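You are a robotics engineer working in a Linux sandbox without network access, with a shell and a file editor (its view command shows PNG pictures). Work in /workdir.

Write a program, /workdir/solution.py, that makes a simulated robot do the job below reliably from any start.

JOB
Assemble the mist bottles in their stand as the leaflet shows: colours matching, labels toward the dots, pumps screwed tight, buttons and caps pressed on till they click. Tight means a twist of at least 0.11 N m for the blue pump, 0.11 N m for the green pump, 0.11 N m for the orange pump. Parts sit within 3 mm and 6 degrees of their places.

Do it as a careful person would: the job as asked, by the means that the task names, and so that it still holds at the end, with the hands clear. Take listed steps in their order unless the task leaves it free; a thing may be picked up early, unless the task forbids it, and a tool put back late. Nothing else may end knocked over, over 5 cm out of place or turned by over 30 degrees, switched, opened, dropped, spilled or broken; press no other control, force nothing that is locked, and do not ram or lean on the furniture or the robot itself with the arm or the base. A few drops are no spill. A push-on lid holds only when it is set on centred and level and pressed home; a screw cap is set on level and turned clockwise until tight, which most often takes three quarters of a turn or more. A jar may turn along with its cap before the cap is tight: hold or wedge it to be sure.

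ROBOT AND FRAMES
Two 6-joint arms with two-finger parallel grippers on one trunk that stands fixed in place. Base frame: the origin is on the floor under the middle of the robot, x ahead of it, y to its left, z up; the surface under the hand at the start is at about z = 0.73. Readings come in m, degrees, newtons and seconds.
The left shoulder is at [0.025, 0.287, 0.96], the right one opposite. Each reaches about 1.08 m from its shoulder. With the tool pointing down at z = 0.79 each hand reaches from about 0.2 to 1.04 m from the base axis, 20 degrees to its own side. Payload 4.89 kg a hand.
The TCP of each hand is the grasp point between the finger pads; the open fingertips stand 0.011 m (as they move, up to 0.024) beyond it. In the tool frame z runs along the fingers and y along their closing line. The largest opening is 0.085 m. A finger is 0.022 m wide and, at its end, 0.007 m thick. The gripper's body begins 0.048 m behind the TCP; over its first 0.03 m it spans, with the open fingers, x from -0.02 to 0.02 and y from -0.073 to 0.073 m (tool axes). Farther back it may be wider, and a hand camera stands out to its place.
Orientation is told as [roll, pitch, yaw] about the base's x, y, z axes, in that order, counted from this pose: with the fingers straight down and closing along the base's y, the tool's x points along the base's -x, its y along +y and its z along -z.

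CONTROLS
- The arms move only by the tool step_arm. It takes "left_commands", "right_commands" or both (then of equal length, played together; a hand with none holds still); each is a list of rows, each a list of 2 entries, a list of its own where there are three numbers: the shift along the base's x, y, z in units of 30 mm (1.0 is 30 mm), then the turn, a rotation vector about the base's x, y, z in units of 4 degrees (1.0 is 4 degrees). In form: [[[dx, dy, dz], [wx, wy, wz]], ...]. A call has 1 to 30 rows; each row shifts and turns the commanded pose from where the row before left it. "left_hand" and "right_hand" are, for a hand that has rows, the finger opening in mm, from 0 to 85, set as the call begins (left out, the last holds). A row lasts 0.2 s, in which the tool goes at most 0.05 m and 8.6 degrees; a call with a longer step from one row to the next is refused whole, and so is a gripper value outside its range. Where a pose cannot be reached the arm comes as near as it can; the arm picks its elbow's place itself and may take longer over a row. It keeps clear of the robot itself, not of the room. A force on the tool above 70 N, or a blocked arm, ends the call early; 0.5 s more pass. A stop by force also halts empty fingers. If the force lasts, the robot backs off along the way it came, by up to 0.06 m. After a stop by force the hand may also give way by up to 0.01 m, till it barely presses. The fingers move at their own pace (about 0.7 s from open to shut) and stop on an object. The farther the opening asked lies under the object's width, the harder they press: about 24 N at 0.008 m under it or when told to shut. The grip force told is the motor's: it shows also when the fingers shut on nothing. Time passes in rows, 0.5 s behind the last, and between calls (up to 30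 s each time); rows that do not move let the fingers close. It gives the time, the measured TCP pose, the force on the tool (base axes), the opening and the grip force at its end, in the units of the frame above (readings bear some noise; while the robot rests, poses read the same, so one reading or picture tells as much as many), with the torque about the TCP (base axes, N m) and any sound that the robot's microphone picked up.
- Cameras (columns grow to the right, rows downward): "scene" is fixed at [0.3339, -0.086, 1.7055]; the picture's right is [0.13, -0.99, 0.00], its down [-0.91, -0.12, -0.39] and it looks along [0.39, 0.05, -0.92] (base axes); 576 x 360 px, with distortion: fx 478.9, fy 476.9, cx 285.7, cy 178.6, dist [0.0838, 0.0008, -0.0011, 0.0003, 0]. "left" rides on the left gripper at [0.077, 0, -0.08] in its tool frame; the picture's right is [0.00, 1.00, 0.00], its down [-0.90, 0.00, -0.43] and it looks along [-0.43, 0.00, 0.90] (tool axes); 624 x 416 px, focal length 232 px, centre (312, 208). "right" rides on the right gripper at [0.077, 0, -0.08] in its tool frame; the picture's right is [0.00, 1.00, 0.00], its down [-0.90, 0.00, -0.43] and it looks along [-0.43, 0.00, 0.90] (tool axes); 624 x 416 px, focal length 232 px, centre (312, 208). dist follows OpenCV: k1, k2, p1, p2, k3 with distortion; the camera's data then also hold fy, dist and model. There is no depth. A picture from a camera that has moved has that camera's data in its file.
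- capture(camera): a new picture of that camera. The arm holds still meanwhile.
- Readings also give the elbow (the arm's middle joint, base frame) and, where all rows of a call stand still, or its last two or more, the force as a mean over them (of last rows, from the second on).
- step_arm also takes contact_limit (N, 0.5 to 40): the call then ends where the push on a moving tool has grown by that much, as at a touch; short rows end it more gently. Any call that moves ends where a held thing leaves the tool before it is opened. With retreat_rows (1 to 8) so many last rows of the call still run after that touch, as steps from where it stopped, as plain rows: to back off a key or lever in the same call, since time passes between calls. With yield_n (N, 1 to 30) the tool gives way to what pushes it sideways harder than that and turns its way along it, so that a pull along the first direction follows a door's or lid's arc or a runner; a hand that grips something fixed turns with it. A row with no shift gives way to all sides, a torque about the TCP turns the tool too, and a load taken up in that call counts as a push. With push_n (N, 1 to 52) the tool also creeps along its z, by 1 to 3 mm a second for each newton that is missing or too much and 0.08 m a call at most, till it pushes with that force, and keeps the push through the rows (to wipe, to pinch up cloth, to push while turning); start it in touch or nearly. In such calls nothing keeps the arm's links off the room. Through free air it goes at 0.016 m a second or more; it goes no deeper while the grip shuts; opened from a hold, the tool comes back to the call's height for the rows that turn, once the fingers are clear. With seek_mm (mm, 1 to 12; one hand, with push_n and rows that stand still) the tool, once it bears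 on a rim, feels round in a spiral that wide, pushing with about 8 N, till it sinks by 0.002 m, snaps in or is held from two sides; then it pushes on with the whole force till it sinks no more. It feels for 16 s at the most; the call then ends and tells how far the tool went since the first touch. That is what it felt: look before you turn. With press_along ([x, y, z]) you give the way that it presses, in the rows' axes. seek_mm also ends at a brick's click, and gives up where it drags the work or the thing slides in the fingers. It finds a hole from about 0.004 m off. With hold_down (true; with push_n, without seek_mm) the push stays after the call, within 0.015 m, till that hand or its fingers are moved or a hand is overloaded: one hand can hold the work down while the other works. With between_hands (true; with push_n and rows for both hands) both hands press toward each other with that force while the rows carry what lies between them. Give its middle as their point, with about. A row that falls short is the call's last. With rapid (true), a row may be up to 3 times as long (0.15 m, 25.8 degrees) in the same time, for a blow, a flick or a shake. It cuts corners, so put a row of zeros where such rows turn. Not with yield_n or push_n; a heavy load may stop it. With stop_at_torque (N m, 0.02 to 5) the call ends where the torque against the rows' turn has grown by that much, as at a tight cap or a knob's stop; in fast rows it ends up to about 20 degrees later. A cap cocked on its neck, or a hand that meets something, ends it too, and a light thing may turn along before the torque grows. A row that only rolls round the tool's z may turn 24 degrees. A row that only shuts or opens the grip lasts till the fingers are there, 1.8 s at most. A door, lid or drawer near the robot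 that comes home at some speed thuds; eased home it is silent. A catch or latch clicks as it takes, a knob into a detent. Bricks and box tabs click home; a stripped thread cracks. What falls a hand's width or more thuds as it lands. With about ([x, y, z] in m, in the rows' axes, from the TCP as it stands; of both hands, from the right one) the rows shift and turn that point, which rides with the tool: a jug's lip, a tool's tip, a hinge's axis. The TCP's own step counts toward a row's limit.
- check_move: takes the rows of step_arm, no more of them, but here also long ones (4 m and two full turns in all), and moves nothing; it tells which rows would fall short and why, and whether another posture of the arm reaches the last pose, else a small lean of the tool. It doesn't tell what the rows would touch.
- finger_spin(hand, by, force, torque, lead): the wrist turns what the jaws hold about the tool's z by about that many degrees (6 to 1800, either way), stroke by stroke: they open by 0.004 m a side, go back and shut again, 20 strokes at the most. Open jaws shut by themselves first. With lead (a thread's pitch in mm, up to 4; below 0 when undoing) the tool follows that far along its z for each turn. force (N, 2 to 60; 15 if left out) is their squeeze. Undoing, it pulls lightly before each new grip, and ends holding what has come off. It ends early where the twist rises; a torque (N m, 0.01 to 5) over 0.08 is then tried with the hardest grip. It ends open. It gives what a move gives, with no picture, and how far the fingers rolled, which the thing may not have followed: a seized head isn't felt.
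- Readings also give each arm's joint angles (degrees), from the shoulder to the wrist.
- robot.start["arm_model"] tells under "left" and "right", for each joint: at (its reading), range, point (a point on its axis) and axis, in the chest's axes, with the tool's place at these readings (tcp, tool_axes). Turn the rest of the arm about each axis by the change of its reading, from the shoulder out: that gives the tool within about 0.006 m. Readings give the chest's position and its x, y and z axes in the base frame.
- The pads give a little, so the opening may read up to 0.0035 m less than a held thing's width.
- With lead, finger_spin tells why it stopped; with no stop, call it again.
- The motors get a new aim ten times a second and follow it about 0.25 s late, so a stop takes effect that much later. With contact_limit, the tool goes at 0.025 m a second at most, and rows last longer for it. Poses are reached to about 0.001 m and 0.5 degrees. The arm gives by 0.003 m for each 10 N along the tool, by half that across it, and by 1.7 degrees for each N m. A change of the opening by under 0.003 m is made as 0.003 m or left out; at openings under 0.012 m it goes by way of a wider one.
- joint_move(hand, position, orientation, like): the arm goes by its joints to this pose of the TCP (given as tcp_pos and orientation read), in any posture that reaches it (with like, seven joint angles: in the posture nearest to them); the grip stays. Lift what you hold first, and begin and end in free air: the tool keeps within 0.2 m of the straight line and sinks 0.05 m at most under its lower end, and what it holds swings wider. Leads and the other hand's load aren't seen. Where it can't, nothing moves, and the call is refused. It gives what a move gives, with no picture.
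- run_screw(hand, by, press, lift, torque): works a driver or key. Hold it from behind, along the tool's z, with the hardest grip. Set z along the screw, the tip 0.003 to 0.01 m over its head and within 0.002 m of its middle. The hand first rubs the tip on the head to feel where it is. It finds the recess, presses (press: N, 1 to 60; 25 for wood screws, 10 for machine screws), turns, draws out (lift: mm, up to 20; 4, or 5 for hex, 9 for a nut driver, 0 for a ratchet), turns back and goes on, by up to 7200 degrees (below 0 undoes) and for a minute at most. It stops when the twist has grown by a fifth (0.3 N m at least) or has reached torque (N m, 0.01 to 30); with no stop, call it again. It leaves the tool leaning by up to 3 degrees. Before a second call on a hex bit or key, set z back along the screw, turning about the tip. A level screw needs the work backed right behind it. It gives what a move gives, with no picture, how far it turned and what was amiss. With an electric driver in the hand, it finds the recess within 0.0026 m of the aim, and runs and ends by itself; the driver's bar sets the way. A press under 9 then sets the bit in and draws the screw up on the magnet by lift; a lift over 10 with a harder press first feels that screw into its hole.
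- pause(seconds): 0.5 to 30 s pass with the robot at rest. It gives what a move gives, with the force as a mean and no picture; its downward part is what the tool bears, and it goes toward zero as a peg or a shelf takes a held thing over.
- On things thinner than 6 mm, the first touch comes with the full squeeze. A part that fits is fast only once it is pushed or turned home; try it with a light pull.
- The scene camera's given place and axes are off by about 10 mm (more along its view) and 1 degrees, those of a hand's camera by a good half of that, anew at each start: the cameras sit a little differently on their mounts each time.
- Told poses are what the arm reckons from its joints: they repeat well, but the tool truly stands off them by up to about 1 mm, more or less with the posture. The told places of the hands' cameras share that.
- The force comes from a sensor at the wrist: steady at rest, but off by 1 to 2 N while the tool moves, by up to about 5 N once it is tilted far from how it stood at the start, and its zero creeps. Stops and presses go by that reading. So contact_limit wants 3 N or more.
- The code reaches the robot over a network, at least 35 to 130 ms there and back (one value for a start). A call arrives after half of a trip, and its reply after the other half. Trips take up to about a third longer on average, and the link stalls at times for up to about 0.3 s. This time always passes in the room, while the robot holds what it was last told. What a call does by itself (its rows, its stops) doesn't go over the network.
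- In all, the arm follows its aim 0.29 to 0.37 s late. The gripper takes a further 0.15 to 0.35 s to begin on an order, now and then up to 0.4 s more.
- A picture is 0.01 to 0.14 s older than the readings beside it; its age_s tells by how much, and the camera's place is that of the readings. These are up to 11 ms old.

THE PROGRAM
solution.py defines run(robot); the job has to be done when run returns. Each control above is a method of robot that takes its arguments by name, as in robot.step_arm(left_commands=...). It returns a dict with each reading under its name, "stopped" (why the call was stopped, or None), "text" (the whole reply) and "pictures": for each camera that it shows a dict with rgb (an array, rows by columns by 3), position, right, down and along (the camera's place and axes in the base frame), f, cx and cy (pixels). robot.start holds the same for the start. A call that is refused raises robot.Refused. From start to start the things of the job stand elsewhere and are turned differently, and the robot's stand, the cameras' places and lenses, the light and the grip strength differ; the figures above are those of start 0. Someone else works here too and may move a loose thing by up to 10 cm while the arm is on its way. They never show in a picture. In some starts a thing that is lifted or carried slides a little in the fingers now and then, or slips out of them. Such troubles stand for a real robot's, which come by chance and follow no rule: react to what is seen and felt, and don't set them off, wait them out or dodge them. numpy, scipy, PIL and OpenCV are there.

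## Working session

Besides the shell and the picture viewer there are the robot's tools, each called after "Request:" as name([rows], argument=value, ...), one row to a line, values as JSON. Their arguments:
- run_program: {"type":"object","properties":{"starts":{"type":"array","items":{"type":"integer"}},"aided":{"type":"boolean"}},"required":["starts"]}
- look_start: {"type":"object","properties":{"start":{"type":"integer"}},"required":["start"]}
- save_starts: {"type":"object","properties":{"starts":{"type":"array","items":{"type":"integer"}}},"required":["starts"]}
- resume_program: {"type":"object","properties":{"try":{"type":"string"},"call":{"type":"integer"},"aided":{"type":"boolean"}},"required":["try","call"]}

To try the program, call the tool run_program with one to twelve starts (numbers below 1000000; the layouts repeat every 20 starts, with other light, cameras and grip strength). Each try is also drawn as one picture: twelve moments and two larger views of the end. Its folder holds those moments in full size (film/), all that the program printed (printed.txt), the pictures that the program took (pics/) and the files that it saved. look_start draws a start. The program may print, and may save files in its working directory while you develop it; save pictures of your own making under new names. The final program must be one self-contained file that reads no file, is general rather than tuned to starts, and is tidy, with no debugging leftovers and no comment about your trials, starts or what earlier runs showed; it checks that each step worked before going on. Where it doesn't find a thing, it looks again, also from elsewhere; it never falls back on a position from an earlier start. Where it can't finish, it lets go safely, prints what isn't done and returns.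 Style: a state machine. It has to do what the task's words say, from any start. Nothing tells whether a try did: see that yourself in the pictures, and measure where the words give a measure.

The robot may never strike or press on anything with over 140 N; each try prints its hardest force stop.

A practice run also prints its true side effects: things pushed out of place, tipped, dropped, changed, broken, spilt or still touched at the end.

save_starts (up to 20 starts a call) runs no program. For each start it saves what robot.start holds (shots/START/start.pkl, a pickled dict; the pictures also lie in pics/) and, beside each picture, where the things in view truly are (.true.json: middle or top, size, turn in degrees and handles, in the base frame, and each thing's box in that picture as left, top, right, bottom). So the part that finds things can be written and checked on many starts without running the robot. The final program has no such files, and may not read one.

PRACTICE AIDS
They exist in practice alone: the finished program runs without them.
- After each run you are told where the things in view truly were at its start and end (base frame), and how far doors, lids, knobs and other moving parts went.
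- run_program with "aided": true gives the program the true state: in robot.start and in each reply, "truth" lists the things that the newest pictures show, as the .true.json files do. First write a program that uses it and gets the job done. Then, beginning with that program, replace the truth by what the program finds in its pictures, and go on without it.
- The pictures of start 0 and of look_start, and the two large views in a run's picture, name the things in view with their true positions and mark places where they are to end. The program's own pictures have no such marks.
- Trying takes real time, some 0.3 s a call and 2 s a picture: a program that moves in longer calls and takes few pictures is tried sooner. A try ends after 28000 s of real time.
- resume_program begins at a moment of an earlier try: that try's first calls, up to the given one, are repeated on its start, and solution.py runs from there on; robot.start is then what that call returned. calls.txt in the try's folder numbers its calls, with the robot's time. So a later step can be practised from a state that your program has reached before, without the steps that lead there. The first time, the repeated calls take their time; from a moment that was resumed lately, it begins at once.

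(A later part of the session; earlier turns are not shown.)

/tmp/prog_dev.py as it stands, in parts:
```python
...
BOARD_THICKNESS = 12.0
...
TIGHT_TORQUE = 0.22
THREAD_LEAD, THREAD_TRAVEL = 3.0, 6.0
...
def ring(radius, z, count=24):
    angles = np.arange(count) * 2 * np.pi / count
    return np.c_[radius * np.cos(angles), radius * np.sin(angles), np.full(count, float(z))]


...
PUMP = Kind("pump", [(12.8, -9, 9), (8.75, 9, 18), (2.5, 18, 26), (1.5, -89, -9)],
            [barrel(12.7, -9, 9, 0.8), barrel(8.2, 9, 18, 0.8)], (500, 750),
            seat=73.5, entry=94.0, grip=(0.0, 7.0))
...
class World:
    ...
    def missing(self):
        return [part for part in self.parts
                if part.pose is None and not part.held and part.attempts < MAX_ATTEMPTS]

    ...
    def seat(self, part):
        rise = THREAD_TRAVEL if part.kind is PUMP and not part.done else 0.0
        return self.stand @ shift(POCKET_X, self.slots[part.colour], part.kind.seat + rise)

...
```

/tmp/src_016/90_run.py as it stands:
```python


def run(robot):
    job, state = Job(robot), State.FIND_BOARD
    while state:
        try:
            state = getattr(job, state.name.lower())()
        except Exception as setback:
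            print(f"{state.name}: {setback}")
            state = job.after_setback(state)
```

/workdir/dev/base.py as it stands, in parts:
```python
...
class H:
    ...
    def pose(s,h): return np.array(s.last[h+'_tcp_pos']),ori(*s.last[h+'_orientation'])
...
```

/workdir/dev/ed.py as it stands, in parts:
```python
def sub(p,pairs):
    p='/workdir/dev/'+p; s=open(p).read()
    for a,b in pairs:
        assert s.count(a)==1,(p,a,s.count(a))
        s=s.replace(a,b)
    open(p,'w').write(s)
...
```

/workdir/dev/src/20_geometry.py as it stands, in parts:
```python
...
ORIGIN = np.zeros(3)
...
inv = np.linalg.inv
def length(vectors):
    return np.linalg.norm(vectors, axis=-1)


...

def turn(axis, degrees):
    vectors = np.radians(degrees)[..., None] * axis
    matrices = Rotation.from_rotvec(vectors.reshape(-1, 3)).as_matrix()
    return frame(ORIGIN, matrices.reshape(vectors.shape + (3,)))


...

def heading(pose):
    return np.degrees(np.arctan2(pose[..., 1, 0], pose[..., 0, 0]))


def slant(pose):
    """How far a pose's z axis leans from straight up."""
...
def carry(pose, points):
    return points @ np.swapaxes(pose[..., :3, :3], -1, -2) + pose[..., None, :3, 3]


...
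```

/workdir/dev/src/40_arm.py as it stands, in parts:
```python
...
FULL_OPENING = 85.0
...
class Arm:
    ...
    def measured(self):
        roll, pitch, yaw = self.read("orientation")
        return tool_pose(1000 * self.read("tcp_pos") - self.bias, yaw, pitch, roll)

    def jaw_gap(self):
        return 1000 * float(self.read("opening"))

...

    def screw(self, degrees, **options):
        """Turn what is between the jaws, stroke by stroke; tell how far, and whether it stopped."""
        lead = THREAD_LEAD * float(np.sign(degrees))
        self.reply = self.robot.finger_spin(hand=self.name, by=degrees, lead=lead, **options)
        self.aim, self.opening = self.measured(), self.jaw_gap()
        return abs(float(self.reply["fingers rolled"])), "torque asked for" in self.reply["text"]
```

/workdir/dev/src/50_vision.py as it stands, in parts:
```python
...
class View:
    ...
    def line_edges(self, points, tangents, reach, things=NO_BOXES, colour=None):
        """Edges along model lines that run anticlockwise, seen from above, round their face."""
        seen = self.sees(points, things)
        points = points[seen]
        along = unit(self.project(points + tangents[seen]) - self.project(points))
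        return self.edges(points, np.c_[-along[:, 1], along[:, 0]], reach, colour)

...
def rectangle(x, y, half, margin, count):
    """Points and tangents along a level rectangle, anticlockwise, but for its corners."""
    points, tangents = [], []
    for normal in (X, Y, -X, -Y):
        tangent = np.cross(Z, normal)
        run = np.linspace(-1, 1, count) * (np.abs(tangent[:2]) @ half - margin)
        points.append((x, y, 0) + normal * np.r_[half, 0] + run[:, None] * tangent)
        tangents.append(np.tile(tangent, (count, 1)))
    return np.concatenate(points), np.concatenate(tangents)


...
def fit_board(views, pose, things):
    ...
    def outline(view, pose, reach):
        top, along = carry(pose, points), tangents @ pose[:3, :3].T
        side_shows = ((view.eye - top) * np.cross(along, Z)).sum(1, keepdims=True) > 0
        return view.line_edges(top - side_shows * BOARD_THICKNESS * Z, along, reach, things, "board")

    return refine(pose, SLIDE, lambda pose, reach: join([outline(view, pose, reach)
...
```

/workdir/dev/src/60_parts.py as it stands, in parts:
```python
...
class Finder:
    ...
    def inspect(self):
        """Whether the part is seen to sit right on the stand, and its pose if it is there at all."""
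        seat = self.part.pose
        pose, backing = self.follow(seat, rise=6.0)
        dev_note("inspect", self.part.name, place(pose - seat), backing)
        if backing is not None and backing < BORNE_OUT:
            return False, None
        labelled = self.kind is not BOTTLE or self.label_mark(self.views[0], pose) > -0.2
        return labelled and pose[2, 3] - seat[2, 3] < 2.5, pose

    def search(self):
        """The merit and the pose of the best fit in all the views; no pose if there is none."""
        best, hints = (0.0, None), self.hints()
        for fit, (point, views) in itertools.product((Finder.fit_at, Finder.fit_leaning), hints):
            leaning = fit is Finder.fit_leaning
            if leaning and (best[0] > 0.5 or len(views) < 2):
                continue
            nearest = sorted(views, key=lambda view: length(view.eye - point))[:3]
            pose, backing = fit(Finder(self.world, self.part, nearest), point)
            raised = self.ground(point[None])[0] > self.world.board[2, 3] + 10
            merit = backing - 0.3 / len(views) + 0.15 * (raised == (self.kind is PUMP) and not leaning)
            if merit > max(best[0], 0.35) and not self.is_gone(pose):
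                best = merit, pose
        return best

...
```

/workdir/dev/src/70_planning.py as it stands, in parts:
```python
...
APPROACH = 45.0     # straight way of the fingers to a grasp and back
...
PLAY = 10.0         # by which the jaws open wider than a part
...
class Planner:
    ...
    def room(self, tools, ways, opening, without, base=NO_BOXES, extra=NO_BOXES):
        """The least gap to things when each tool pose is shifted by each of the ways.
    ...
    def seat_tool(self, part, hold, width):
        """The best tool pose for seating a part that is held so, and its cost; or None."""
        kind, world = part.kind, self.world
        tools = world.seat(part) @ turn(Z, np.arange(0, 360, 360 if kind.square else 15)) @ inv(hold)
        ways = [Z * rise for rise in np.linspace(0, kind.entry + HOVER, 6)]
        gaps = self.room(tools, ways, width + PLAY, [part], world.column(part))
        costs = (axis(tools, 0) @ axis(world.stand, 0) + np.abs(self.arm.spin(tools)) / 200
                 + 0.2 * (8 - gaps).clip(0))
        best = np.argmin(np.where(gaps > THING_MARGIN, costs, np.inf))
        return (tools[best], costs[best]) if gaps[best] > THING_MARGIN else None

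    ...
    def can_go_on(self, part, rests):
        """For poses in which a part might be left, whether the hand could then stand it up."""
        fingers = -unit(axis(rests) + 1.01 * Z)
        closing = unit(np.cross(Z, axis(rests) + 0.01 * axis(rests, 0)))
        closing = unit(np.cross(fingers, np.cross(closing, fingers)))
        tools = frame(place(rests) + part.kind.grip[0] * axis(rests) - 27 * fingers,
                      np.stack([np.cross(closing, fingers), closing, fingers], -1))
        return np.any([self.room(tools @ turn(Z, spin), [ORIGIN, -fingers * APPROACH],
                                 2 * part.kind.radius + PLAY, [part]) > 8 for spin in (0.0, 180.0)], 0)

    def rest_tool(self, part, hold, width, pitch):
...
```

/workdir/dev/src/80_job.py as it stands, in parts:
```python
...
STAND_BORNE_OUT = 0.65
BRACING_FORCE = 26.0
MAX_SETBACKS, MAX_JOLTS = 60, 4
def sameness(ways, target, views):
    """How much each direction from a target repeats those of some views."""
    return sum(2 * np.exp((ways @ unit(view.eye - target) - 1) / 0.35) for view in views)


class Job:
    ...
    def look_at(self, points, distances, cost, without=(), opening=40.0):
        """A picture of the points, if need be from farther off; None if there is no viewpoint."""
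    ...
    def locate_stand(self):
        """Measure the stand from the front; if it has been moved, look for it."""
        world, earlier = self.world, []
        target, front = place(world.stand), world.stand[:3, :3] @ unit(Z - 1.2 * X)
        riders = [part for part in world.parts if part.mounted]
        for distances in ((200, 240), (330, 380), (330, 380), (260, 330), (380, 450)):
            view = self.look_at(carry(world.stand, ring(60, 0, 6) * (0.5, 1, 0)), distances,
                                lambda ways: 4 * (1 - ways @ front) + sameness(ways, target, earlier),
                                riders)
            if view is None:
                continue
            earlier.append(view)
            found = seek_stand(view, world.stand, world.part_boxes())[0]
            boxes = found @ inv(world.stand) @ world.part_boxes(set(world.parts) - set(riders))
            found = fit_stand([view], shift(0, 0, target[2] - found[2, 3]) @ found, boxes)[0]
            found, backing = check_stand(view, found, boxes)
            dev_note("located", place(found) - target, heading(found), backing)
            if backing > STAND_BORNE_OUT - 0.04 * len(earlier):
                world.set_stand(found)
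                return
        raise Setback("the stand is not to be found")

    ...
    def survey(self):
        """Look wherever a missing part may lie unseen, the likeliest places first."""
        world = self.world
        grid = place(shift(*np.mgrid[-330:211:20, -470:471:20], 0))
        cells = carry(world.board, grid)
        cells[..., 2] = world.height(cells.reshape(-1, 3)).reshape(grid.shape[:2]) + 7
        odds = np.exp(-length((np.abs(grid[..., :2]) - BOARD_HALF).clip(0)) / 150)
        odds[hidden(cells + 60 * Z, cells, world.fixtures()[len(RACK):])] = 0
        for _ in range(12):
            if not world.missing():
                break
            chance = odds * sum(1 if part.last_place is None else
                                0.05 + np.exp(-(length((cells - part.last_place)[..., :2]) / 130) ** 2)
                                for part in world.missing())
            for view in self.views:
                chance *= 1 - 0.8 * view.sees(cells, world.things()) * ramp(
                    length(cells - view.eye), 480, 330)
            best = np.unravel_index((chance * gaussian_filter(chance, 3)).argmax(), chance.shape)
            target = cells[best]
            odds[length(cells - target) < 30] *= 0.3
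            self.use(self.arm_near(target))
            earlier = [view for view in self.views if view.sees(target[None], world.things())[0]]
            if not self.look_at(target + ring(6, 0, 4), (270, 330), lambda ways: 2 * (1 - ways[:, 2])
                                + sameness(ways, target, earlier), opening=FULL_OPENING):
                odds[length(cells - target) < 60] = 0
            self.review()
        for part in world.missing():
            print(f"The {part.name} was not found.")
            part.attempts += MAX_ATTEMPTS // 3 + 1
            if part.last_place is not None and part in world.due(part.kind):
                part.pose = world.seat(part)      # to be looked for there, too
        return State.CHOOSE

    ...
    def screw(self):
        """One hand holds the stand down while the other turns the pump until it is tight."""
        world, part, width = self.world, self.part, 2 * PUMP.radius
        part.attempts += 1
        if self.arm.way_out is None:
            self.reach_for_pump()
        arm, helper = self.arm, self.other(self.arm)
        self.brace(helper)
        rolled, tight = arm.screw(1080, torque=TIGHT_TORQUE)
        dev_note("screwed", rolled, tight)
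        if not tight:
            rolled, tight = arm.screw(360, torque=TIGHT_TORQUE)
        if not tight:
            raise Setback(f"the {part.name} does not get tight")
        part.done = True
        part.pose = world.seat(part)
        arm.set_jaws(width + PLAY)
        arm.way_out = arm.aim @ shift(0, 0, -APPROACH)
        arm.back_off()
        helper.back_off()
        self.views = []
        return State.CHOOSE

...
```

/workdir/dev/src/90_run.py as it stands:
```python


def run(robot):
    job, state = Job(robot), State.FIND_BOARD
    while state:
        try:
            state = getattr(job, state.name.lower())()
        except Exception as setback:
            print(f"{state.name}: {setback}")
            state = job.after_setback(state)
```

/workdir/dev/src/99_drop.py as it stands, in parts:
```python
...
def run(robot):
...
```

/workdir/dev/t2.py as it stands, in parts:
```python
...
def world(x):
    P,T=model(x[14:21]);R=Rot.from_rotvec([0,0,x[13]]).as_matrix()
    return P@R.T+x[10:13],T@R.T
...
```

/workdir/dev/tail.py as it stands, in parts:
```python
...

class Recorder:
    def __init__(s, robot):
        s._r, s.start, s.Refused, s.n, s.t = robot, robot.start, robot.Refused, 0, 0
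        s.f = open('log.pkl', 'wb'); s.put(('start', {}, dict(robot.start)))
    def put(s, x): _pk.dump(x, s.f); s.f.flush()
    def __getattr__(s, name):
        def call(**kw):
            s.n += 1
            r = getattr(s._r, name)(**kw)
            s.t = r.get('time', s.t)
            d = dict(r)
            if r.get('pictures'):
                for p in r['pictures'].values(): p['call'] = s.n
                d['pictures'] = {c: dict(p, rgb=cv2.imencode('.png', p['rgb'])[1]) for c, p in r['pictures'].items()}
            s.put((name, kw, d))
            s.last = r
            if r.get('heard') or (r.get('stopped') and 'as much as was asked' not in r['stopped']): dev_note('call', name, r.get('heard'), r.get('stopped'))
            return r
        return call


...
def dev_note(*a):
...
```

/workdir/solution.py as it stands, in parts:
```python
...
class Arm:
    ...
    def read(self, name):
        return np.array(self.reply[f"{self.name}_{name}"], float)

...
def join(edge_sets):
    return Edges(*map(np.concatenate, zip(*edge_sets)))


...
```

```bash
cd /workdir/dev; cat > build.py <<'E'
import sys,glob,re
# build.py final | dev | <experiment file>
mode=sys.argv[1]
src=''.join(open(f).read() for f in sorted(glob.glob('/workdir/dev/src/[1-8]*.py')))
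if mode=='final':
    src=''.join(l for l in src.splitlines(True) if not re.match(r'\s*dev_(note|aim)\(',l))
    src=src.rstrip('\n')+'\n\n\n'+open('/workdir/dev/src/90_run.py').read().lstrip('\n')
    assert 'dev_' not in src
    for i,l in enumerate(src.splitlines(),1):
        if len(l)>100: print('long',i,len(l),l.strip()[:70])
else: src+=open('/workdir/dev/tail.py').read()+open(f'/workdir/dev/src/99_{mode}.py').read()
open(sys.argv[2] if len(sys.argv)>2 else '/workdir/solution.py','w').write(src)
print(len(src.splitlines()),'lines')
E
cat > lint.py <<'E'
import ast,sys,re,builtins
src=open(sys.argv[1]).read(); tree=ast.parse(src)
words=re.findall(r'[A-Za-z_]\w*',src)
from collections import Counter
C=Counter(words)
top=set(dir(builtins))
for n in tree.body:
    if isinstance(n,(ast.FunctionDef,ast.ClassDef)): top.add(n.name)
    elif isinstance(n,(ast.Import,ast.ImportFrom)): top|={a.asname or a.name for a in n.names}
    else: top|={x.id for x in ast.walk(n) if isinstance(x,ast.Name) and isinstance(x.ctx,ast.Store)}
print('unused top',[t for t in top if t not in dir(builtins) and C[t]<2])
def fns(t):
    for n in t.body:
        if isinstance(n,ast.FunctionDef): yield n
        if isinstance(n,ast.ClassDef): yield from fns(n)
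for f in fns(tree):
    st={x.id for x in ast.walk(f) if isinstance(x,ast.Name) and isinstance(x.ctx,ast.Store)}|{a.arg for x in ast.walk(f) if isinstance(x,ast.arguments) for a in x.args+([x.vararg] if x.vararg else [])+([x.kwarg] if x.kwarg else [])}|{x.name for x in ast.walk(f) if isinstance(x,(ast.FunctionDef,ast.ExceptHandler)) and x is not f}
    ld={x.id for x in ast.walk(f) if isinstance(x,ast.Name) and isinstance(x.ctx,ast.Load)}
    if st-ld-{'_','self'}: print(f.name,'unused',st-ld-{'_','self'})
    if ld-st-top: print(f.name,'UNDEFINED',ld-st-top)
    if C[f.name]<2 and f.name.upper() not in C: print('never called',f.name)
    if (st&top)-set(dir(builtins)): print(f.name,'shadows',st&top)
stored={x.attr for x in ast.walk(tree) if isinstance(x,ast.Attribute) and isinstance(x.ctx,ast.Store)}
loaded={x.attr for x in ast.walk(tree) if isinstance(x,ast.Attribute) and isinstance(x.ctx,ast.Load)}
print('attrs never read',stored-loaded)
E
python build.py final /tmp/final.py; python lint.py /tmp/final.py
```

```text
long 844 101 return view.line_edges(top - side_shows * BOARD_THICKNESS * Z, along, 
long 1013 101 """Whether the part is seen to sit right on the stand, and its pose if
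long 1031 103 merit = backing - 0.3 / len(views) + 0.15 * (raised == (self.kind is P
long 1216 101 tools = world.seat(part) @ turn(Z, np.arange(0, 360, 360 if kind.squar
long 1245 103 2 * part.kind.radius + PLAY, [part]) > 8 for spin in (0.0, 180.0)], 0)
long 1511 102 lambda ways: 4 * (1 - ways @ front) + sameness(ways, target, earlier),
long 1629 103 0.05 + np.exp(-(length((cells - part.last_place)[..., :2]) / 130) ** 2
long 1639 101 if not self.look_at(target + ring(6, 0, 4), (270, 330), lambda ways: 2
1949 lines
unused top ['heading']
turn shadows {'axis'}
never called heading
tool_pose shadows {'roll', 'pitch', 'yaw'}
measured shadows {'roll', 'pitch', 'yaw'}
move UNDEFINED {'step', 'opening', 'settle'}
rectangle shadows {'run'}
rest_tool shadows {'pitch'}
endings shadows {'pitch'}
bracing_tools shadows {'pitch', 'yaw'}
calibrate shadows {'roll', 'pitch', 'yaw'}
screw unused {'rolled'}
attrs never read set()
```

```bash
cd /workdir/dev; python - <<'E'
from ed import *
sub('src/20_geometry.py',[('''def turn(axis, degrees):
    vectors = np.radians(degrees)[..., None] * axis
''','''def turn(about, degrees):
    vectors = np.radians(degrees)[..., None] * about
'''),('''def heading(pose):
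    return np.degrees(np.arctan2(pose[..., 1, 0], pose[..., 0, 0]))


''','')])
sub('tail.py',[('''class Recorder:''','''def heading(pose):
    return np.degrees(np.arctan2(pose[..., 1, 0], pose[..., 0, 0]))


class Recorder:''')])
sub('src/40_arm.py',[('''    def screw(self, degrees, **options):
        """Turn what is between the jaws, stroke by stroke; tell how far, and whether it stopped."""
        lead = THREAD_LEAD * float(np.sign(degrees))
        self.reply = self.robot.finger_spin(hand=self.name, by=degrees, lead=lead, **options)
        self.aim, self.opening = self.measured(), self.jaw_gap()
        return abs(float(self.reply["fingers rolled"])), "torque asked for" in self.reply["text"]
''','''    def tighten(self, degrees):
        """Screw down what is between the jaws, stroke by stroke; tell whether it got tight."""
        self.reply = self.robot.finger_spin(hand=self.name, by=degrees, lead=THREAD_LEAD,
                                            torque=TIGHT_TORQUE)
        self.aim, self.opening = self.measured(), self.jaw_gap()
        dev_note("screwed", self.reply["fingers rolled"])
        return "torque asked for" in self.reply["text"]
''')])
sub('src/50_vision.py',[('''        run = np.linspace(-1, 1, count) * (np.abs(tangent[:2]) @ half - margin)
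        points.append((x, y, 0) + normal * np.r_[half, 0] + run[:, None] * tangent)
''','''        along = np.linspace(-1, 1, count) * (np.abs(tangent[:2]) @ half - margin)
        points.append((x, y, 0) + normal * np.r_[half, 0] + along[:, None] * tangent)
'''),('''        return view.line_edges(top - side_shows * BOARD_THICKNESS * Z, along, reach, things, "board")
''','''        rim = top - side_shows * BOARD_THICKNESS * Z
        return view.line_edges(rim, along, reach, things, "board")
''')])
sub('src/60_parts.py',[('''"""Whether the part is seen to sit right on the stand, and its pose if it is there at all."""''','''"""Whether the part is seen to sit right on the stand, and its pose if it is there."""'''),
('''            merit = backing - 0.3 / len(views) + 0.15 * (raised == (self.kind is PUMP) and not leaning)
''','''            usual = raised == (self.kind is PUMP) and not leaning
            merit = backing - 0.3 / len(views) + 0.15 * usual
''')])
sub('src/70_planning.py',[('''        tools = world.seat(part) @ turn(Z, np.arange(0, 360, 360 if kind.square else 15)) @ inv(hold)
''','''        spins = turn(Z, np.arange(0, 360, 360 if kind.square else 15))
        tools = world.seat(part) @ spins @ inv(hold)
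'''),('''        return np.any([self.room(tools @ turn(Z, spin), [ORIGIN, -fingers * APPROACH],
                                 2 * part.kind.radius + PLAY, [part]) > 8 for spin in (0.0, 180.0)], 0)
''','''        ways, opening = [ORIGIN, -fingers * APPROACH], 2 * part.kind.radius + PLAY
        return np.any([self.room(tools @ turn(Z, spin), ways, opening, [part]) > 8
                       for spin in (0.0, 180.0)], 0)
''')])
sub('src/80_job.py',[('''        for distances in ((200, 240), (330, 380), (330, 380), (260, 330), (380, 450)):
            view = self.look_at(carry(world.stand, ring(60, 0, 6) * (0.5, 1, 0)), distances,
                                lambda ways: 4 * (1 - ways @ front) + sameness(ways, target, earlier),
                                riders)
''','''        points = carry(world.stand, ring(60, 0, 6) * (0.5, 1, 0))

        def cost(ways):
            return 4 * (1 - ways @ front) + sameness(ways, target, earlier)

        for distances in ((200, 240), (330, 380), (330, 380), (260, 330), (380, 450)):
            view = self.look_at(points, distances, cost, riders)
'''),('''        for _ in range(12):
            if not world.missing():
                break
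            chance = odds * sum(1 if part.last_place is None else
                                0.05 + np.exp(-(length((cells - part.last_place)[..., :2]) / 130) ** 2)
                                for part in world.missing())
''','''
        def nearness(part):
            if part.last_place is None:
                return 1.0
            return 0.05 + np.exp(-(length((cells - part.last_place)[..., :2]) / 130) ** 2)

        def cost(ways):
            return 2 * (1 - ways[:, 2]) + sameness(ways, target, earlier)

        for _ in range(12):
            if not world.missing():
                break
            chance = odds * sum(map(nearness, world.missing()))
'''),('''            if not self.look_at(target + ring(6, 0, 4), (270, 330), lambda ways: 2 * (1 - ways[:, 2])
                                + sameness(ways, target, earlier), opening=FULL_OPENING):
''','''            if not self.look_at(target + ring(6, 0, 4), (270, 330), cost, opening=FULL_OPENING):
'''),('''        rolled, tight = arm.screw(1080, torque=TIGHT_TORQUE)
        dev_note("screwed", rolled, tight)
        if not tight:
            rolled, tight = arm.screw(360, torque=TIGHT_TORQUE)
        if not tight:
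''','''        if not (arm.tighten(1080) or arm.tighten(360)):
'''),('BRACING_FORCE = 26.0','BRACING_FORCE = 32.0')])
E
python build.py final /tmp/final.py; python lint.py /tmp/final.py; python build.py dev
```

```text
1955 lines
unused top []
tool_pose shadows {'yaw', 'pitch', 'roll'}
measured shadows {'yaw', 'pitch', 'roll'}
move UNDEFINED {'settle', 'opening', 'step'}
rest_tool shadows {'pitch'}
endings shadows {'pitch'}
bracing_tools shadows {'yaw', 'pitch'}
calibrate shadows {'yaw', 'pitch', 'roll'}
attrs never read set()
2108 lines
```

Request:
run_program(starts=[3,10,11,33,34,35,36,37,38,39,42,44], aided=true)

```text
start 3: the program ran to its end; ended at 1000 s after 391 calls; force stops 0; side effects: none; picture: runs/019_start3/film.png
truly, at the start (base frame, m): blue mist bottle middle [0.664, 0.358, 0.795], turned -133.0 degrees; green mist bottle middle [0.737, 0.123, 0.795], turned 38.0 degrees; orange mist bottle middle [0.738, 0.314, 0.795], turned 137.0 degrees; blue pump middle [0.75, -0.23, 0.807], turned -90.0 degrees; blue spray button middle [0.816, -0.231, 0.749], turned 46.0 degrees; blue dust cap middle [0.599, -0.255, 0.753], turned 161.0 degrees; green pump middle [0.75, -0.12, 0.807], turned -90.0 degrees; green spray button middle [0.492, -0.085, 0.737], turned -43.0 degrees; green dust cap middle [0.487, -0.138, 0.744], turned -168.0 degrees; orange pump middle [0.75, -0.175, 0.807], turned -90.0 degrees; orange spray button middle [0.536, 0.212, 0.749], turned -70.0 degrees; orange dust cap middle [0.513, -0.175, 0.753], turned 120.0 degrees; bottle stand middle [0.619, 0.05, 0.76], turned -90.0 degrees; mist bottle board middle [0.665, 0.05, 0.78], turned -90.0 degrees
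truly, at the end (base frame, m): blue mist bottle middle [0.627, 0.111, 0.803], turned -91.0 degrees; green mist bottle middle [0.627, 0.049, 0.803], turned -91.0 degrees; orange mist bottle middle [0.626, -0.013, 0.803], turned -91.0 degrees; blue pump middle [0.627, 0.111, 0.82], turned -85.0 degrees; blue dust cap middle [0.627, 0.111, 0.875], turned -86.0 degrees; green pump middle [0.627, 0.049, 0.82], turned -124.0 degrees; green spray button middle [0.627, 0.049, 0.877], turned -19.0 degrees; green dust cap middle [0.627, 0.049, 0.875], turned 129.0 degrees; orange pump middle [0.626, -0.013, 0.82], turned -129.0 degrees; orange spray button middle [0.626, -0.013, 0.877], turned -75.0 degrees; orange dust cap middle [0.626, -0.013, 0.875], turned 116.0 degrees
truly, parts that move: light switch rocker turns from -7 (shut) to 7 (open) degrees: 7 at the start, 7 to 7 on the way, 7 at the end
[363] SET_DOWN: the right arm was stopped: stopped in row 12 (right hand): the held thing left the tool; the commanded pose is now the measured one
The blue cap has slipped out of the fingers.
All three bottles are assembled.
t=1000 real=1082 cpu=87 calls=391

start 10: the program ran to its end; ended at 1230 s after 526 calls; force stops 1, the hardest at 76 N; side effects: none; picture: runs/019_start10/film.png
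truly, at the start (base frame, m): blue mist bottle middle [0.526, 0.094, 0.795], turned 46.0 degrees; green mist bottle middle [0.796, 0.126, 0.795], turned 176.0 degrees; orange mist bottle middle [0.767, 0.242, 0.795], turned -19.0 degrees; blue pump middle [0.75, -0.28, 0.807], turned -90.0 degrees; blue spray button middle [0.546, -0.058, 0.749], turned 41.0 degrees; blue dust cap middle [0.54, -0.179, 0.753], turned -79.0 degrees; green pump middle [0.75, -0.17, 0.807], turned -90.0 degrees; green spray button middle [0.55, 0.007, 0.749], turned 39.0 degrees; green dust cap middle [0.603, -0.251, 0.753], turned -120.0 degrees; orange pump middle [0.75, -0.225, 0.807], turned -90.0 degrees; orange spray button middle [0.69, -0.26, 0.749], turned 138.0 degrees; orange dust cap middle [0.486, -0.229, 0.741], turned 177.0 degrees; bottle stand middle [0.619, 0.0, 0.76], turned -90.0 degrees; mist bottle board middle [0.665, 0.0, 0.78], turned -90.0 degrees; mist bottle leaflet middle [0.933, 0.0, 0.863], turned -90.0 degrees
truly, at the end (base frame, m): blue mist bottle middle [0.647, 0.098, 0.803], turned -93.0 degrees; green mist bottle middle [0.644, 0.036, 0.803], turned -93.0 degrees; orange mist bottle middle [0.642, -0.026, 0.803], turned -93.0 degrees; blue pump middle [0.647, 0.098, 0.82], turned -73.0 degrees; blue spray button middle [0.647, 0.098, 0.877], turned -85.0 degrees; blue dust cap middle [0.647, 0.098, 0.875], turned -163.0 degrees; green pump middle [0.644, 0.036, 0.82], turned -130.0 degrees; green spray button middle [0.644, 0.036, 0.877], turned 50.0 degrees; green dust cap middle [0.644, 0.036, 0.875], turned -63.0 degrees; orange pump middle [0.642, -0.026, 0.82], turned -114.0 degrees; orange spray button middle [0.645, -0.165, 0.749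], turned -102.0 degrees; orange dust cap middle [0.486, -0.229, 0.741], turned 177.0 degrees
The green pump has slid in the fingers.
The green button has slid in the fingers.
The blue button has slid in the fingers.
[213] FIT: the blue button does not click
[215] RECOVER: the right arm did not arrive
[222] FIT: the blue button does not click
[224] RECOVER: the right arm did not arrive
The blue button is not where it was seen.
The orange button has slid in the fingers.
[255] FIT: the orange button does not click
[257] RECOVER: the right arm did not arrive
[264] FIT: the orange button does not click
[266] RECOVER: the right arm did not arrive
[269] SET_DOWN: the right arm was stopped: stopped in row 4 (right hand): the force on the tool passed its limit at 76 N (the readings are from after the stop); the commanded pose is now the measured one
The orange button is not where it was seen.
The blue button has slid in the fingers.
The orange button is not where it was seen.
The orange button has slid in the fingers.
[385] FIT: the orange button does not click
[387] RECOVER: the right arm did not arrive
[394] FIT: the orange button does not click
[396] RECOVER: the right arm did not arrive
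The orange button has slid in the fingers.
Not done: orange button, orange cap
t=1230 real=1308 cpu=120 calls=526

start 11: the program ran to its end; ended at 990 s after 407 calls; force stops 0; side effects: none; picture: runs/019_start11/film.png
truly, at the start (base frame, m): blue mist bottle middle [0.694, 0.303, 0.795], turned -103.0 degrees; green mist bottle middle [0.746, 0.015, 0.795], turned -86.0 degrees; orange mist bottle middle [0.465, 0.069, 0.795], turned -155.0 degrees; blue pump middle [0.7, -0.28, 0.807], turned -90.0 degrees; blue spray button middle [0.631, -0.249, 0.749], turned -106.0 degrees; blue dust cap middle [0.521, -0.224, 0.753], turned 13.0 degrees; green pump middle [0.7, -0.17, 0.807], turned -90.0 degrees; green spray button middle [0.554, -0.302, 0.749], turned 178.0 degrees; green dust cap middle [0.795, -0.298, 0.741], turned -4.0 degrees; orange pump middle [0.7, -0.225, 0.807], turned -90.0 degrees; orange spray button middle [0.745, -0.249, 0.749], turned -173.0 degrees; orange dust cap middle [0.486, -0.044, 0.753], turned 30.0 degrees; bottle stand middle [0.569, 0.0, 0.76], turned -90.0 degrees; mist bottle board middle [0.615, 0.0, 0.78], turned -90.0 degrees; mist bottle leaflet middle [0.883, 0.0, 0.863], turned -90.0 degrees
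truly, at the end (base frame, m): blue mist bottle middle [0.576, 0.062, 0.803], turned -90.0 degrees; green mist bottle middle [0.576, 0.0, 0.803], turned -89.0 degrees; orange mist bottle middle [0.576, -0.062, 0.803], turned -89.0 degrees; blue pump middle [0.576, 0.062, 0.82], turned -77.0 degrees; blue spray button middle [0.576, 0.062, 0.877], turned -90.0 degrees; blue dust cap middle [0.576, 0.062, 0.875], turned -31.0 degrees; green pump middle [0.576, 0.0, 0.82], turned -116.0 degrees; green spray button middle [0.576, 0.0, 0.877], turned -169.0 degrees; green dust cap middle [0.576, 0.0, 0.875], turned -141.0 degrees; orange pump middle [0.576, -0.062, 0.82], turned -123.0 degrees; orange spray button middle [0.576, -0.062, 0.877], turned -154.0 degrees; orange dust cap middle [0.576, -0.062, 0.875], turned -137.0 degrees
[222] PICK: the orange button is not in the hand
The orange button is not where it was seen.
The orange cap has slid in the fingers.
All three bottles are assembled.
t=990 real=1068 cpu=85 calls=407

start 33: the program ran to its end; ended at 1102 s after 449 calls; force stops 0; side effects: none; picture: runs/019_start33/film.png
truly, at the start (base frame, m): blue mist bottle middle [0.459, 0.181, 0.795], turned 22.0 degrees; green mist bottle middle [0.724, 0.081, 0.795], turned 157.0 degrees; orange mist bottle middle [0.696, 0.181, 0.795], turned 110.0 degrees; blue pump middle [0.7, -0.38, 0.807], turned -90.0 degrees; blue spray button middle [0.487, -0.392, 0.749], turned -117.0 degrees; blue dust cap middle [0.555, -0.348, 0.753], turned 0.0 degrees; green pump middle [0.7, -0.27, 0.807], turned -90.0 degrees; green spray button middle [0.542, -0.386, 0.749], turned 127.0 degrees; green dust cap middle [0.485, -0.084,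 0.753], turned 165.0 degrees; orange pump middle [0.7, -0.325, 0.807], turned -90.0 degrees; orange spray button middle [0.567, 0.024, 0.749], turned -41.0 degrees; bottle stand middle [0.569, -0.1, 0.76], turned -90.0 degrees; mist bottle board middle [0.615, -0.1, 0.78], turned -90.0 degrees
truly, at the end (base frame, m): blue mist bottle middle [0.575, -0.039, 0.803], turned -89.0 degrees; green mist bottle middle [0.576, -0.101, 0.803], turned -89.0 degrees; orange mist bottle middle [0.576, -0.163, 0.803], turned -91.0 degrees; blue pump middle [0.575, -0.039, 0.82], turned -70.0 degrees; blue spray button middle [0.575, -0.039, 0.877], turned -92.0 degrees; blue dust cap middle [0.575, -0.039, 0.875], turned 36.0 degrees; green pump middle [0.576, -0.101, 0.82], turned -173.0 degrees; green spray button middle [0.576, -0.101, 0.877], turned -132.0 degrees; green dust cap middle [0.576, -0.101, 0.875], turned 177.0 degrees; orange pump middle [0.576, -0.163, 0.82], turned -25.0 degrees; orange spray button middle [0.576, -0.163, 0.878], turned 88.0 degrees; orange dust cap middle [0.576, -0.163, 0.875], turned 161.0 degrees
The blue bottle is not where it was seen.
The green bottle has slid in the fingers.
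[381] SET_DOWN: the right arm was stopped: stopped in row 12 (right hand): the held thing left the tool; the commanded pose is now the measured one
The blue cap has slipped out of the fingers.
The blue cap has slid in the fingers.
All three bottles are assembled.
t=1102 real=1236 cpu=119 calls=449

start 34: the program ran to its end; ended at 1178 s after 513 calls; force stops 1, the hardest at 92 N; side effects: none; picture: runs/019_start34/film.png
truly, at the start (base frame, m): blue mist bottle middle [0.568, 0.294, 0.795], turned -18.0 degrees; green mist bottle middle [0.668, 0.159, 0.795], turned 21.0 degrees; orange mist bottle middle [0.568, 0.139, 0.795], turned 53.0 degrees; blue pump middle [0.7, -0.28, 0.807], turned -90.0 degrees; blue spray button middle [0.491, 0.1, 0.749], turned -109.0 degrees; blue dust cap middle [0.5, -0.098, 0.753], turned -142.0 degrees; green pump middle [0.7, -0.17, 0.807], turned -90.0 degrees; green spray button middle [0.569, -0.127, 0.749], turned -144.0 degrees; green dust cap middle [0.659, -0.254, 0.753], turned -11.0 degrees; orange pump middle [0.7, -0.225, 0.807], turned -90.0 degrees; orange spray button middle [0.473, -0.171, 0.749], turned 87.0 degrees; orange dust cap middle [0.597, -0.372, 0.741], turned -75.0 degrees; mist bottle leaflet middle [0.883, 0.0, 0.863], turned -90.0 degrees; bottle stand middle [0.569, 0.0, 0.76], turned -90.0 degrees; mist bottle board middle [0.615, 0.0, 0.78], turned -90.0 degrees
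truly, at the end (base frame, m): blue mist bottle middle [0.552, 0.129, 0.803], turned -80.0 degrees; green mist bottle middle [0.563, 0.069, 0.803], turned -80.0 degrees; orange mist bottle middle [0.574, 0.008, 0.803], turned -80.0 degrees; blue pump middle [0.552, 0.129, 0.82], turned -71.0 degrees; blue spray button middle [0.552, 0.129, 0.877], turned -46.0 degrees; blue dust cap middle [0.552, 0.129, 0.875], turned -176.0 degrees; green pump middle [0.563, 0.069, 0.82], turned -106.0 degrees; green spray button middle [0.563, 0.069, 0.877], turned -133.0 degrees; green dust cap middle [0.563, 0.069, 0.875], turned -44.0 degrees; orange pump middle [0.574, 0.008, 0.82], turned -107.0 degrees; orange spray button middle [0.574, 0.008, 0.877], turned 98.0 degrees; orange dust cap middle [0.574, 0.008, 0.875], turned -118.0 degrees
The blue bottle has slid in the fingers.
The blue button has slid in the fingers.
[204] FIT: the blue button does not click
[206] RECOVER: the left arm did not arrive
[213] FIT: the blue button does not click
[215] RECOVER: the left arm did not arrive
[218] SET_DOWN: the left arm was stopped: stopped in row 5 (left hand): the force on the tool passed its limit at 92 N (the readings are from after the stop); the commanded pose is now the measured one
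The blue button is not where it was seen.
The blue button has slid in the fingers.
All three bottles are assembled.
t=1178 real=1295 cpu=121 calls=513

start 35: the program ran to its end; ended at 1139 s after 465 calls; force stops 0; side effects: none; picture: runs/019_start35/film.png
truly, at the start (base frame, m): blue mist bottle middle [0.648, 0.216, 0.795], turned -84.0 degrees; green mist bottle middle [0.837, 0.115, 0.795], turned 55.0 degrees; orange mist bottle middle [0.728, 0.203, 0.795], turned 111.0 degrees; blue pump middle [0.8, -0.33, 0.807], turned -90.0 degrees; blue spray button middle [0.567, -0.098, 0.749], turned 161.0 degrees; blue dust cap middle [0.629, -0.176, 0.753], turned 177.0 degrees; green pump middle [0.8, -0.22, 0.807], turned -90.0 degrees; green spray button middle [0.667, -0.21, 0.749], turned 85.0 degrees; green dust cap middle [0.41, -0.058, 0.741], turned 169.0 degrees; orange pump middle [0.8, -0.275, 0.807], turned -90.0 degrees; orange spray button middle [0.658, -0.242, 0.749], turned 100.0 degrees; orange dust cap middle [0.657, -0.28, 0.753], turned -122.0 degrees; bottle stand middle [0.669, -0.05, 0.76], turned -90.0 degrees; mist bottle board middle [0.715, -0.05, 0.78], turned -90.0 degrees
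truly, at the end (base frame, m): blue mist bottle middle [0.677, 0.014, 0.803], turned -91.0 degrees; green mist bottle middle [0.677, -0.048, 0.803], turned -90.0 degrees; orange mist bottle middle [0.677, -0.11, 0.803], turned -89.0 degrees; blue pump middle [0.677, 0.014, 0.82], turned -67.0 degrees; blue spray button middle [0.677, 0.014, 0.877], turned 163.0 degrees; blue dust cap middle [0.677, 0.014, 0.875], turned 172.0 degrees; green pump middle [0.677, -0.048, 0.822], turned 163.0 degrees; green spray button middle [0.677, -0.048, 0.88], turned 16.0 degrees; green dust cap middle [0.677, -0.048, 0.877], turned 163.0 degrees; orange pump middle [0.677, -0.11, 0.82], turned 90.0 degrees; orange spray button middle [0.677, -0.11, 0.877], turned 46.0 degrees; orange dust cap middle [0.677, -0.11, 0.875], turned -60.0 degrees
[61] FIT: the left arm was stopped: stopped in row 16 (left hand): the held thing left the tool; the commanded pose is now the measured one
The orange bottle has slipped out of the fingers.
[84] FIT: the green bottle does not go in
[93] FIT: the green bottle does not go in
[106] FIT: the green bottle does not go in
The green bottle has slid in the fingers.
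The orange bottle is not where it was seen.
The green pump has slid in the fingers.
The orange pump has slid in the fingers.
The blue pump has slid in the fingers.
[301] FIT: the right arm was stopped: stopped in row 1 (right hand): the held thing left the tool; the commanded pose is now the measured one
The orange button has slipped out of the fingers.
All three bottles are assembled.
t=1139 real=1285 cpu=107 calls=465

start 36: the program ran to its end; ended at 1177 s after 499 calls; force stops 0; side effects: none; picture: runs/019_start36/film.png
truly, at the start (base frame, m): blue mist bottle middle [0.605, 0.215, 0.795], turned -126.0 degrees; green mist bottle middle [0.706, -0.038, 0.795], turned 72.0 degrees; orange mist bottle middle [0.767, 0.263, 0.795], turned 158.0 degrees; blue pump middle [0.75, -0.33, 0.807], turned -90.0 degrees; blue spray button middle [0.813, -0.408, 0.739], turned 72.0 degrees; blue dust cap middle [0.547, -0.252, 0.753], turned -176.0 degrees; green pump middle [0.75, -0.22, 0.807], turned -90.0 degrees; green spray button middle [0.506, -0.135, 0.749], turned -58.0 degrees; green dust cap middle [0.527, -0.19, 0.753], turned 177.0 degrees; orange pump middle [0.75, -0.275, 0.807], turned -90.0 degrees; orange spray button middle [0.508, -0.221, 0.749], turned -175.0 degrees; orange dust cap middle [0.79, -0.315, 0.753], turned -44.0 degrees; bottle stand middle [0.619, -0.05, 0.76], turned -90.0 degrees; mist bottle board middle [0.665, -0.05, 0.78], turned -90.0 degrees
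truly, at the end (base frame, m): blue mist bottle middle [0.626, 0.012, 0.803], turned -90.0 degrees; green mist bottle middle [0.625, -0.05, 0.803], turned -90.0 degrees; orange mist bottle middle [0.625, -0.112, 0.803], turned -91.0 degrees; blue pump middle [0.626, 0.012, 0.82], turned -74.0 degrees; blue dust cap middle [0.626, 0.012, 0.875], turned 152.0 degrees; green pump middle [0.625, -0.05, 0.82], turned -112.0 degrees; green spray button middle [0.625, -0.05, 0.877], turned 3.0 degrees; green dust cap middle [0.625, -0.05, 0.875], turned -153.0 degrees; orange pump middle [0.625, -0.112, 0.82], turned -30.0 degrees; orange spray button middle [0.625, -0.112, 0.877], turned 115.0 degrees; orange dust cap middle [0.625, -0.112, 0.875], turned -57.0 degrees
The green button has slid in the fingers.
[201] FIT: the green button does not click
[203] RECOVER: the right arm did not arrive
[211] FIT: the green button does not click
[213] RECOVER: the right arm did not arrive
The blue button has moved.
All three bottles are assembled.
t=1177 real=1280 cpu=106 calls=499

start 37: the program ran to its end; ended at 1112 s after 452 calls; force stops 0; side effects: none; picture: runs/019_start37/film.png
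truly, at the start (base frame, m): blue mist bottle middle [0.709, 0.273, 0.795], turned 67.0 degrees; green mist bottle middle [0.681, 0.179, 0.795], turned 147.0 degrees; orange mist bottle middle [0.456, 0.234, 0.795], turned -35.0 degrees; blue pump middle [0.7, -0.28, 0.807], turned -90.0 degrees; blue spray button middle [0.518, -0.245, 0.749], turned 91.0 degrees; blue dust cap middle [0.461, 0.144, 0.753], turned 137.0 degrees; green pump middle [0.7, -0.17, 0.807], turned -90.0 degrees; green spray button middle [0.52, -0.339, 0.737], turned 33.0 degrees; green dust cap middle [0.5, -0.171, 0.753], turned 157.0 degrees; orange pump middle [0.7, -0.225, 0.807], turned -90.0 degrees; orange spray button middle [0.764, -0.229, 0.749], turned -72.0 degrees; orange dust cap middle [0.472, -0.29, 0.753], turned 140.0 degrees; bottle stand middle [0.569, 0.0, 0.76], turned -90.0 degrees; mist bottle board middle [0.615, 0.0, 0.78], turned -90.0 degrees; mist bottle leaflet middle [0.883, 0.0, 0.863], turned -90.0 degrees
truly, at the end (base frame, m): blue mist bottle middle [0.579, 0.06, 0.803], turned -91.0 degrees; green mist bottle middle [0.578, -0.002, 0.803], turned -90.0 degrees; orange mist bottle middle [0.577, -0.064, 0.803], turned -89.0 degrees; blue pump middle [0.579, 0.06, 0.82], turned -75.0 degrees; blue spray button middle [0.579, 0.06, 0.877], turned -42.0 degrees; blue dust cap middle [0.579, 0.06, 0.875], turned 1.0 degrees; green pump middle [0.578, -0.002, 0.82], turned -116.0 degrees; green spray button middle [0.578, -0.002, 0.877], turned 125.0 degrees; green dust cap middle [0.578, -0.002, 0.875], turned 157.0 degrees; orange pump middle [0.577, -0.064, 0.82], turned -123.0 degrees; orange spray button middle [0.577, -0.064, 0.877], turned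 -67.0 degrees; orange dust cap middle [0.577, -0.064, 0.875], turned 142.0 degrees
The blue button has slid in the fingers.
[197] FIT: the blue button does not click
[199] RECOVER: the right arm did not arrive
The blue button has slid in the fingers.
[209] FIT: the blue button does not go in
All three bottles are assembled.
t=1112 real=1223 cpu=90 calls=452

start 38: the program ran to its end; ended at 1072 s after 474 calls; force stops 0; side effects: none; picture: runs/019_start38/film.png
truly, at the start (base frame, m): blue mist bottle middle [0.574, 0.278, 0.795], turned 9.0 degrees; green mist bottle middle [0.683, 0.014, 0.795], turned -2.0 degrees; orange mist bottle middle [0.478, 0.261, 0.795], turned 9.0 degrees; blue pump middle [0.7, -0.28, 0.807], turned -90.0 degrees; blue spray button middle [0.477, -0.074, 0.749], turned -122.0 degrees; blue dust cap middle [0.756, -0.225, 0.753], turned 140.0 degrees; green pump middle [0.7, -0.17, 0.807], turned -90.0 degrees; green spray button middle [0.544, -0.2, 0.749], turned -125.0 degrees; green dust cap middle [0.66, -0.313, 0.753], turned 149.0 degrees; orange pump middle [0.7, -0.225, 0.807], turned -90.0 degrees; orange spray button middle [0.49, -0.35, 0.737], turned -177.0 degrees; orange dust cap middle [0.555, -0.317, 0.753], turned 174.0 degrees; bottle stand middle [0.569, 0.0, 0.76], turned -90.0 degrees; mist bottle board middle [0.615, 0.0, 0.78], turned -90.0 degrees; mist bottle leaflet middle [0.883, 0.0, 0.863], turned -90.0 degrees
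truly, at the end (base frame, m): blue mist bottle middle [0.578, 0.064, 0.803], turned -90.0 degrees; green mist bottle middle [0.577, 0.002, 0.803], turned -90.0 degrees; orange mist bottle middle [0.578, -0.061, 0.803], turned -90.0 degrees; blue spray button middle [0.583, -0.222, 0.749], turned -86.0 degrees; blue dust cap middle [0.755, -0.226, 0.753], turned -169.0 degrees; green pump middle [0.577, 0.002, 0.82], turned -61.0 degrees; green spray button middle [0.495, -0.22, 0.749], turned 104.0 degrees; green dust cap middle [0.659, -0.314, 0.753], turned -157.0 degrees; orange pump middle [0.578, -0.061, 0.82], turned -121.0 degrees; orange spray button middle [0.578, -0.061, 0.877], turned -103.0 degrees; orange dust cap middle [0.556, -0.32, 0.753], turned -97.0 degrees
The green pump has slid in the fingers.
The blue button has slid in the fingers.
[201] FIT: the blue button does not click
[203] RECOVER: the right arm did not arrive
[210] FIT: the blue button does not click
[212] RECOVER: the right arm did not arrive
The blue button is not where it was seen.
The green button has slid in the fingers.
[243] FIT: the green button does not click
[245] RECOVER: the right arm did not arrive
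[252] FIT: the green button does not click
[254] RECOVER: the right arm did not arrive
The green button has slid in the fingers.
[281] FIT: the green button does not click
[283] RECOVER: the right arm did not arrive
[290] FIT: the green button does not click
[292] RECOVER: the right arm did not arrive
The green button has slid in the fingers.
[338] FIT: the green button does not click
[340] RECOVER: the right arm did not arrive
[347] FIT: the green button does not click
[349] RECOVER: the right arm did not arrive
The blue button has slid in the fingers.
[452] FIT: the blue button does not click
[454] RECOVER: the right arm did not arrive
The blue button has slid in the fingers.
[463] FIT: the blue button does not click
[465] RECOVER: the right arm did not arrive
The blue button has slid in the fingers.
Not done: blue button, green button, blue cap, green cap, orange cap
t=1072 real=1212 cpu=109 calls=474

start 39: the program ran to its end; ended at 129 s after 51 calls; force stops 0; side effects: none; picture: runs/019_start39/film.png
truly, at the start (base frame, m): blue mist bottle middle [0.618, 0.508, 0.747], turned 59.0 degrees; green mist bottle middle [0.777, 0.122, 0.795], turned 151.0 degrees; orange mist bottle middle [0.569, 0.237, 0.795], turned 167.0 degrees; blue pump middle [0.75, -0.18, 0.807], turned -90.0 degrees; blue spray button middle [0.509, -0.094, 0.749], turned -122.0 degrees; blue dust cap middle [0.512, 0.123, 0.753], turned 158.0 degrees; green pump middle [0.75, -0.07, 0.807], turned -90.0 degrees; green spray button middle [0.518, 0.016, 0.749], turned -123.0 degrees; green dust cap middle [0.602, -0.025, 0.753], turned -48.0 degrees; orange pump middle [0.75, -0.125, 0.807], turned -90.0 degrees; orange spray button middle [0.629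, -0.248, 0.737], turned -2.0 degrees; orange dust cap middle [0.811, -0.173, 0.753], turned -180.0 degrees; bottle stand middle [0.619, 0.1, 0.76], turned -90.0 degrees; mist bottle board middle [0.665, 0.1, 0.78], turned -90.0 degrees
truly, at the end (base frame, m): blue mist bottle middle [0.618, 0.508, 0.747], turned 59.0 degrees; green mist bottle middle [0.777, 0.122, 0.795], turned 151.0 degrees; orange mist bottle middle [0.569, 0.237, 0.795], turned 167.0 degrees; blue pump middle [0.75, -0.18, 0.807], turned -90.0 degrees; blue spray button middle [0.509, -0.094, 0.749], turned -122.0 degrees; blue dust cap middle [0.512, 0.123, 0.753], turned 158.0 degrees; green pump middle [0.75, -0.07, 0.807], turned -90.0 degrees; green spray button middle [0.518, 0.016, 0.749], turned -123.0 degrees; green dust cap middle [0.602, -0.025, 0.753], turned -48.0 degrees; orange pump middle [0.75, -0.125, 0.807], turned -90.0 degrees; orange spray button middle [0.629, -0.248, 0.737], turned -2.0 degrees; orange dust cap middle [0.811, -0.173, 0.753], turned -180.0 degrees; bottle stand middle [0.619, 0.1, 0.76], turned -90.0 degrees; mist bottle board middle [0.665, 0.1, 0.78], turned -90.0 degrees; mist bottle leaflet middle [0.933, 0.1, 0.863], turned -90.0 degrees
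The board and the stand were not found.
Not done: blue bottle, green bottle, orange bottle, blue pump, green pump, orange pump, blue button, green button, orange button, blue cap, green cap, orange cap
t=129 real=192 cpu=35 calls=51

start 42: the program ran to its end; ended at 1067 s after 456 calls; force stops 0; side effects: none; picture: runs/019_start42/film.png
truly, at the start (base frame, m): blue mist bottle middle [0.591, 0.242, 0.795], turned 121.0 degrees; green mist bottle middle [0.671, 0.141, 0.795], turned 125.0 degrees; orange mist bottle middle [0.727, 0.199, 0.795], turned 92.0 degrees; blue pump middle [0.7, -0.33, 0.807], turned -90.0 degrees; blue spray button middle [0.463, -0.151, 0.749], turned 176.0 degrees; blue dust cap middle [0.508, -0.233, 0.753], turned -123.0 degrees; green pump middle [0.7, -0.22, 0.807], turned -90.0 degrees; green spray button middle [0.425, -0.331, 0.737], turned -169.0 degrees; green dust cap middle [0.578, -0.376, 0.753], turned 160.0 degrees; orange pump middle [0.7, -0.275, 0.807], turned -90.0 degrees; orange dust cap middle [0.762, -0.291, 0.753], turned -176.0 degrees; bottle stand middle [0.569, -0.05, 0.76], turned -90.0 degrees; mist bottle board middle [0.615, -0.05, 0.78], turned -90.0 degrees; mist bottle leaflet middle [0.883, -0.05, 0.863], turned -90.0 degrees
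truly, at the end (base frame, m): blue mist bottle middle [0.576, 0.011, 0.803], turned -90.0 degrees; green mist bottle middle [0.576, -0.051, 0.803], turned -90.0 degrees; orange mist bottle middle [0.576, -0.113, 0.803], turned -89.0 degrees; blue pump middle [0.576, 0.011, 0.82], turned -75.0 degrees; blue spray button middle [0.576, 0.011, 0.877], turned 176.0 degrees; blue dust cap middle [0.576, 0.011, 0.875], turned -99.0 degrees; green pump middle [0.576, -0.051, 0.82], turned -126.0 degrees; green dust cap middle [0.576, -0.051, 0.875], turned -154.0 degrees; orange pump middle [0.576, -0.113, 0.82], turned -31.0 degrees; orange spray button middle [0.576, -0.113, 0.877], turned -132.0 degrees; orange dust cap middle [0.576, -0.113, 0.875], turned -33.0 degrees
The blue bottle has slid in the fingers.
[169] SCREW: the blue pump does not get tight
[242] SET_DOWN: the right arm was stopped: stopped in row 8 (right hand): the held thing left the tool; the commanded pose is now the measured one
The green button has slipped out of the fingers.
All three bottles are assembled.
t=1067 real=1136 cpu=102 calls=456

start 44: the program ran to its end; ended at 1041 s after 405 calls; force stops 0; side effects: none; picture: runs/019_start44/film.png
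truly, at the start (base frame, m): blue mist bottle middle [0.566, 0.279, 0.795], turned 167.0 degrees; green mist bottle middle [0.755, 0.165, 0.795], turned -21.0 degrees; orange mist bottle middle [0.412, 0.244, 0.747], turned 83.0 degrees; blue pump middle [0.75, -0.23, 0.807], turned -90.0 degrees; blue spray button middle [0.598, -0.253, 0.749], turned 171.0 degrees; blue dust cap middle [0.539, -0.255, 0.753], turned -112.0 degrees; green pump middle [0.75, -0.12, 0.807], turned -90.0 degrees; green spray button middle [0.625, -0.087, 0.749], turned -67.0 degrees; green dust cap middle [0.711, -0.31, 0.744], turned -101.0 degrees; orange pump middle [0.75, -0.175, 0.807], turned -90.0 degrees; orange spray button middle [0.515, -0.115, 0.749], turned -71.0 degrees; orange dust cap middle [0.689, -0.185, 0.753], turned -105.0 degrees; bottle stand middle [0.619, 0.05, 0.76], turned -90.0 degrees; mist bottle board middle [0.665, 0.05, 0.78], turned -90.0 degrees
truly, at the end (base frame, m): blue mist bottle middle [0.626, 0.112, 0.803], turned -88.0 degrees; green mist bottle middle [0.626, 0.05, 0.803], turned -91.0 degrees; orange mist bottle middle [0.626, -0.011, 0.803], turned -89.0 degrees; blue pump middle [0.626, 0.112, 0.82], turned -55.0 degrees; blue dust cap middle [0.626, 0.112, 0.875], turned -154.0 degrees; green pump middle [0.626, 0.05, 0.82], turned -133.0 degrees; green dust cap middle [0.626, 0.05, 0.875], turned 16.0 degrees; orange pump middle [0.626, -0.011, 0.82], turned -123.0 degrees; orange dust cap middle [0.626, -0.011, 0.875], turned -64.0 degrees
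The orange bottle has slid in the fingers.
The orange bottle has slid in the fingers.
The green button has slid in the fingers.
[361] SET_DOWN: the right arm was stopped: stopped in row 23 (right hand): the held thing left the tool; the commanded pose is now the measured one
The green cap has slipped out of the fingers.
All three bottles are assembled.
t=1041 real=1161 cpu=99 calls=405
```

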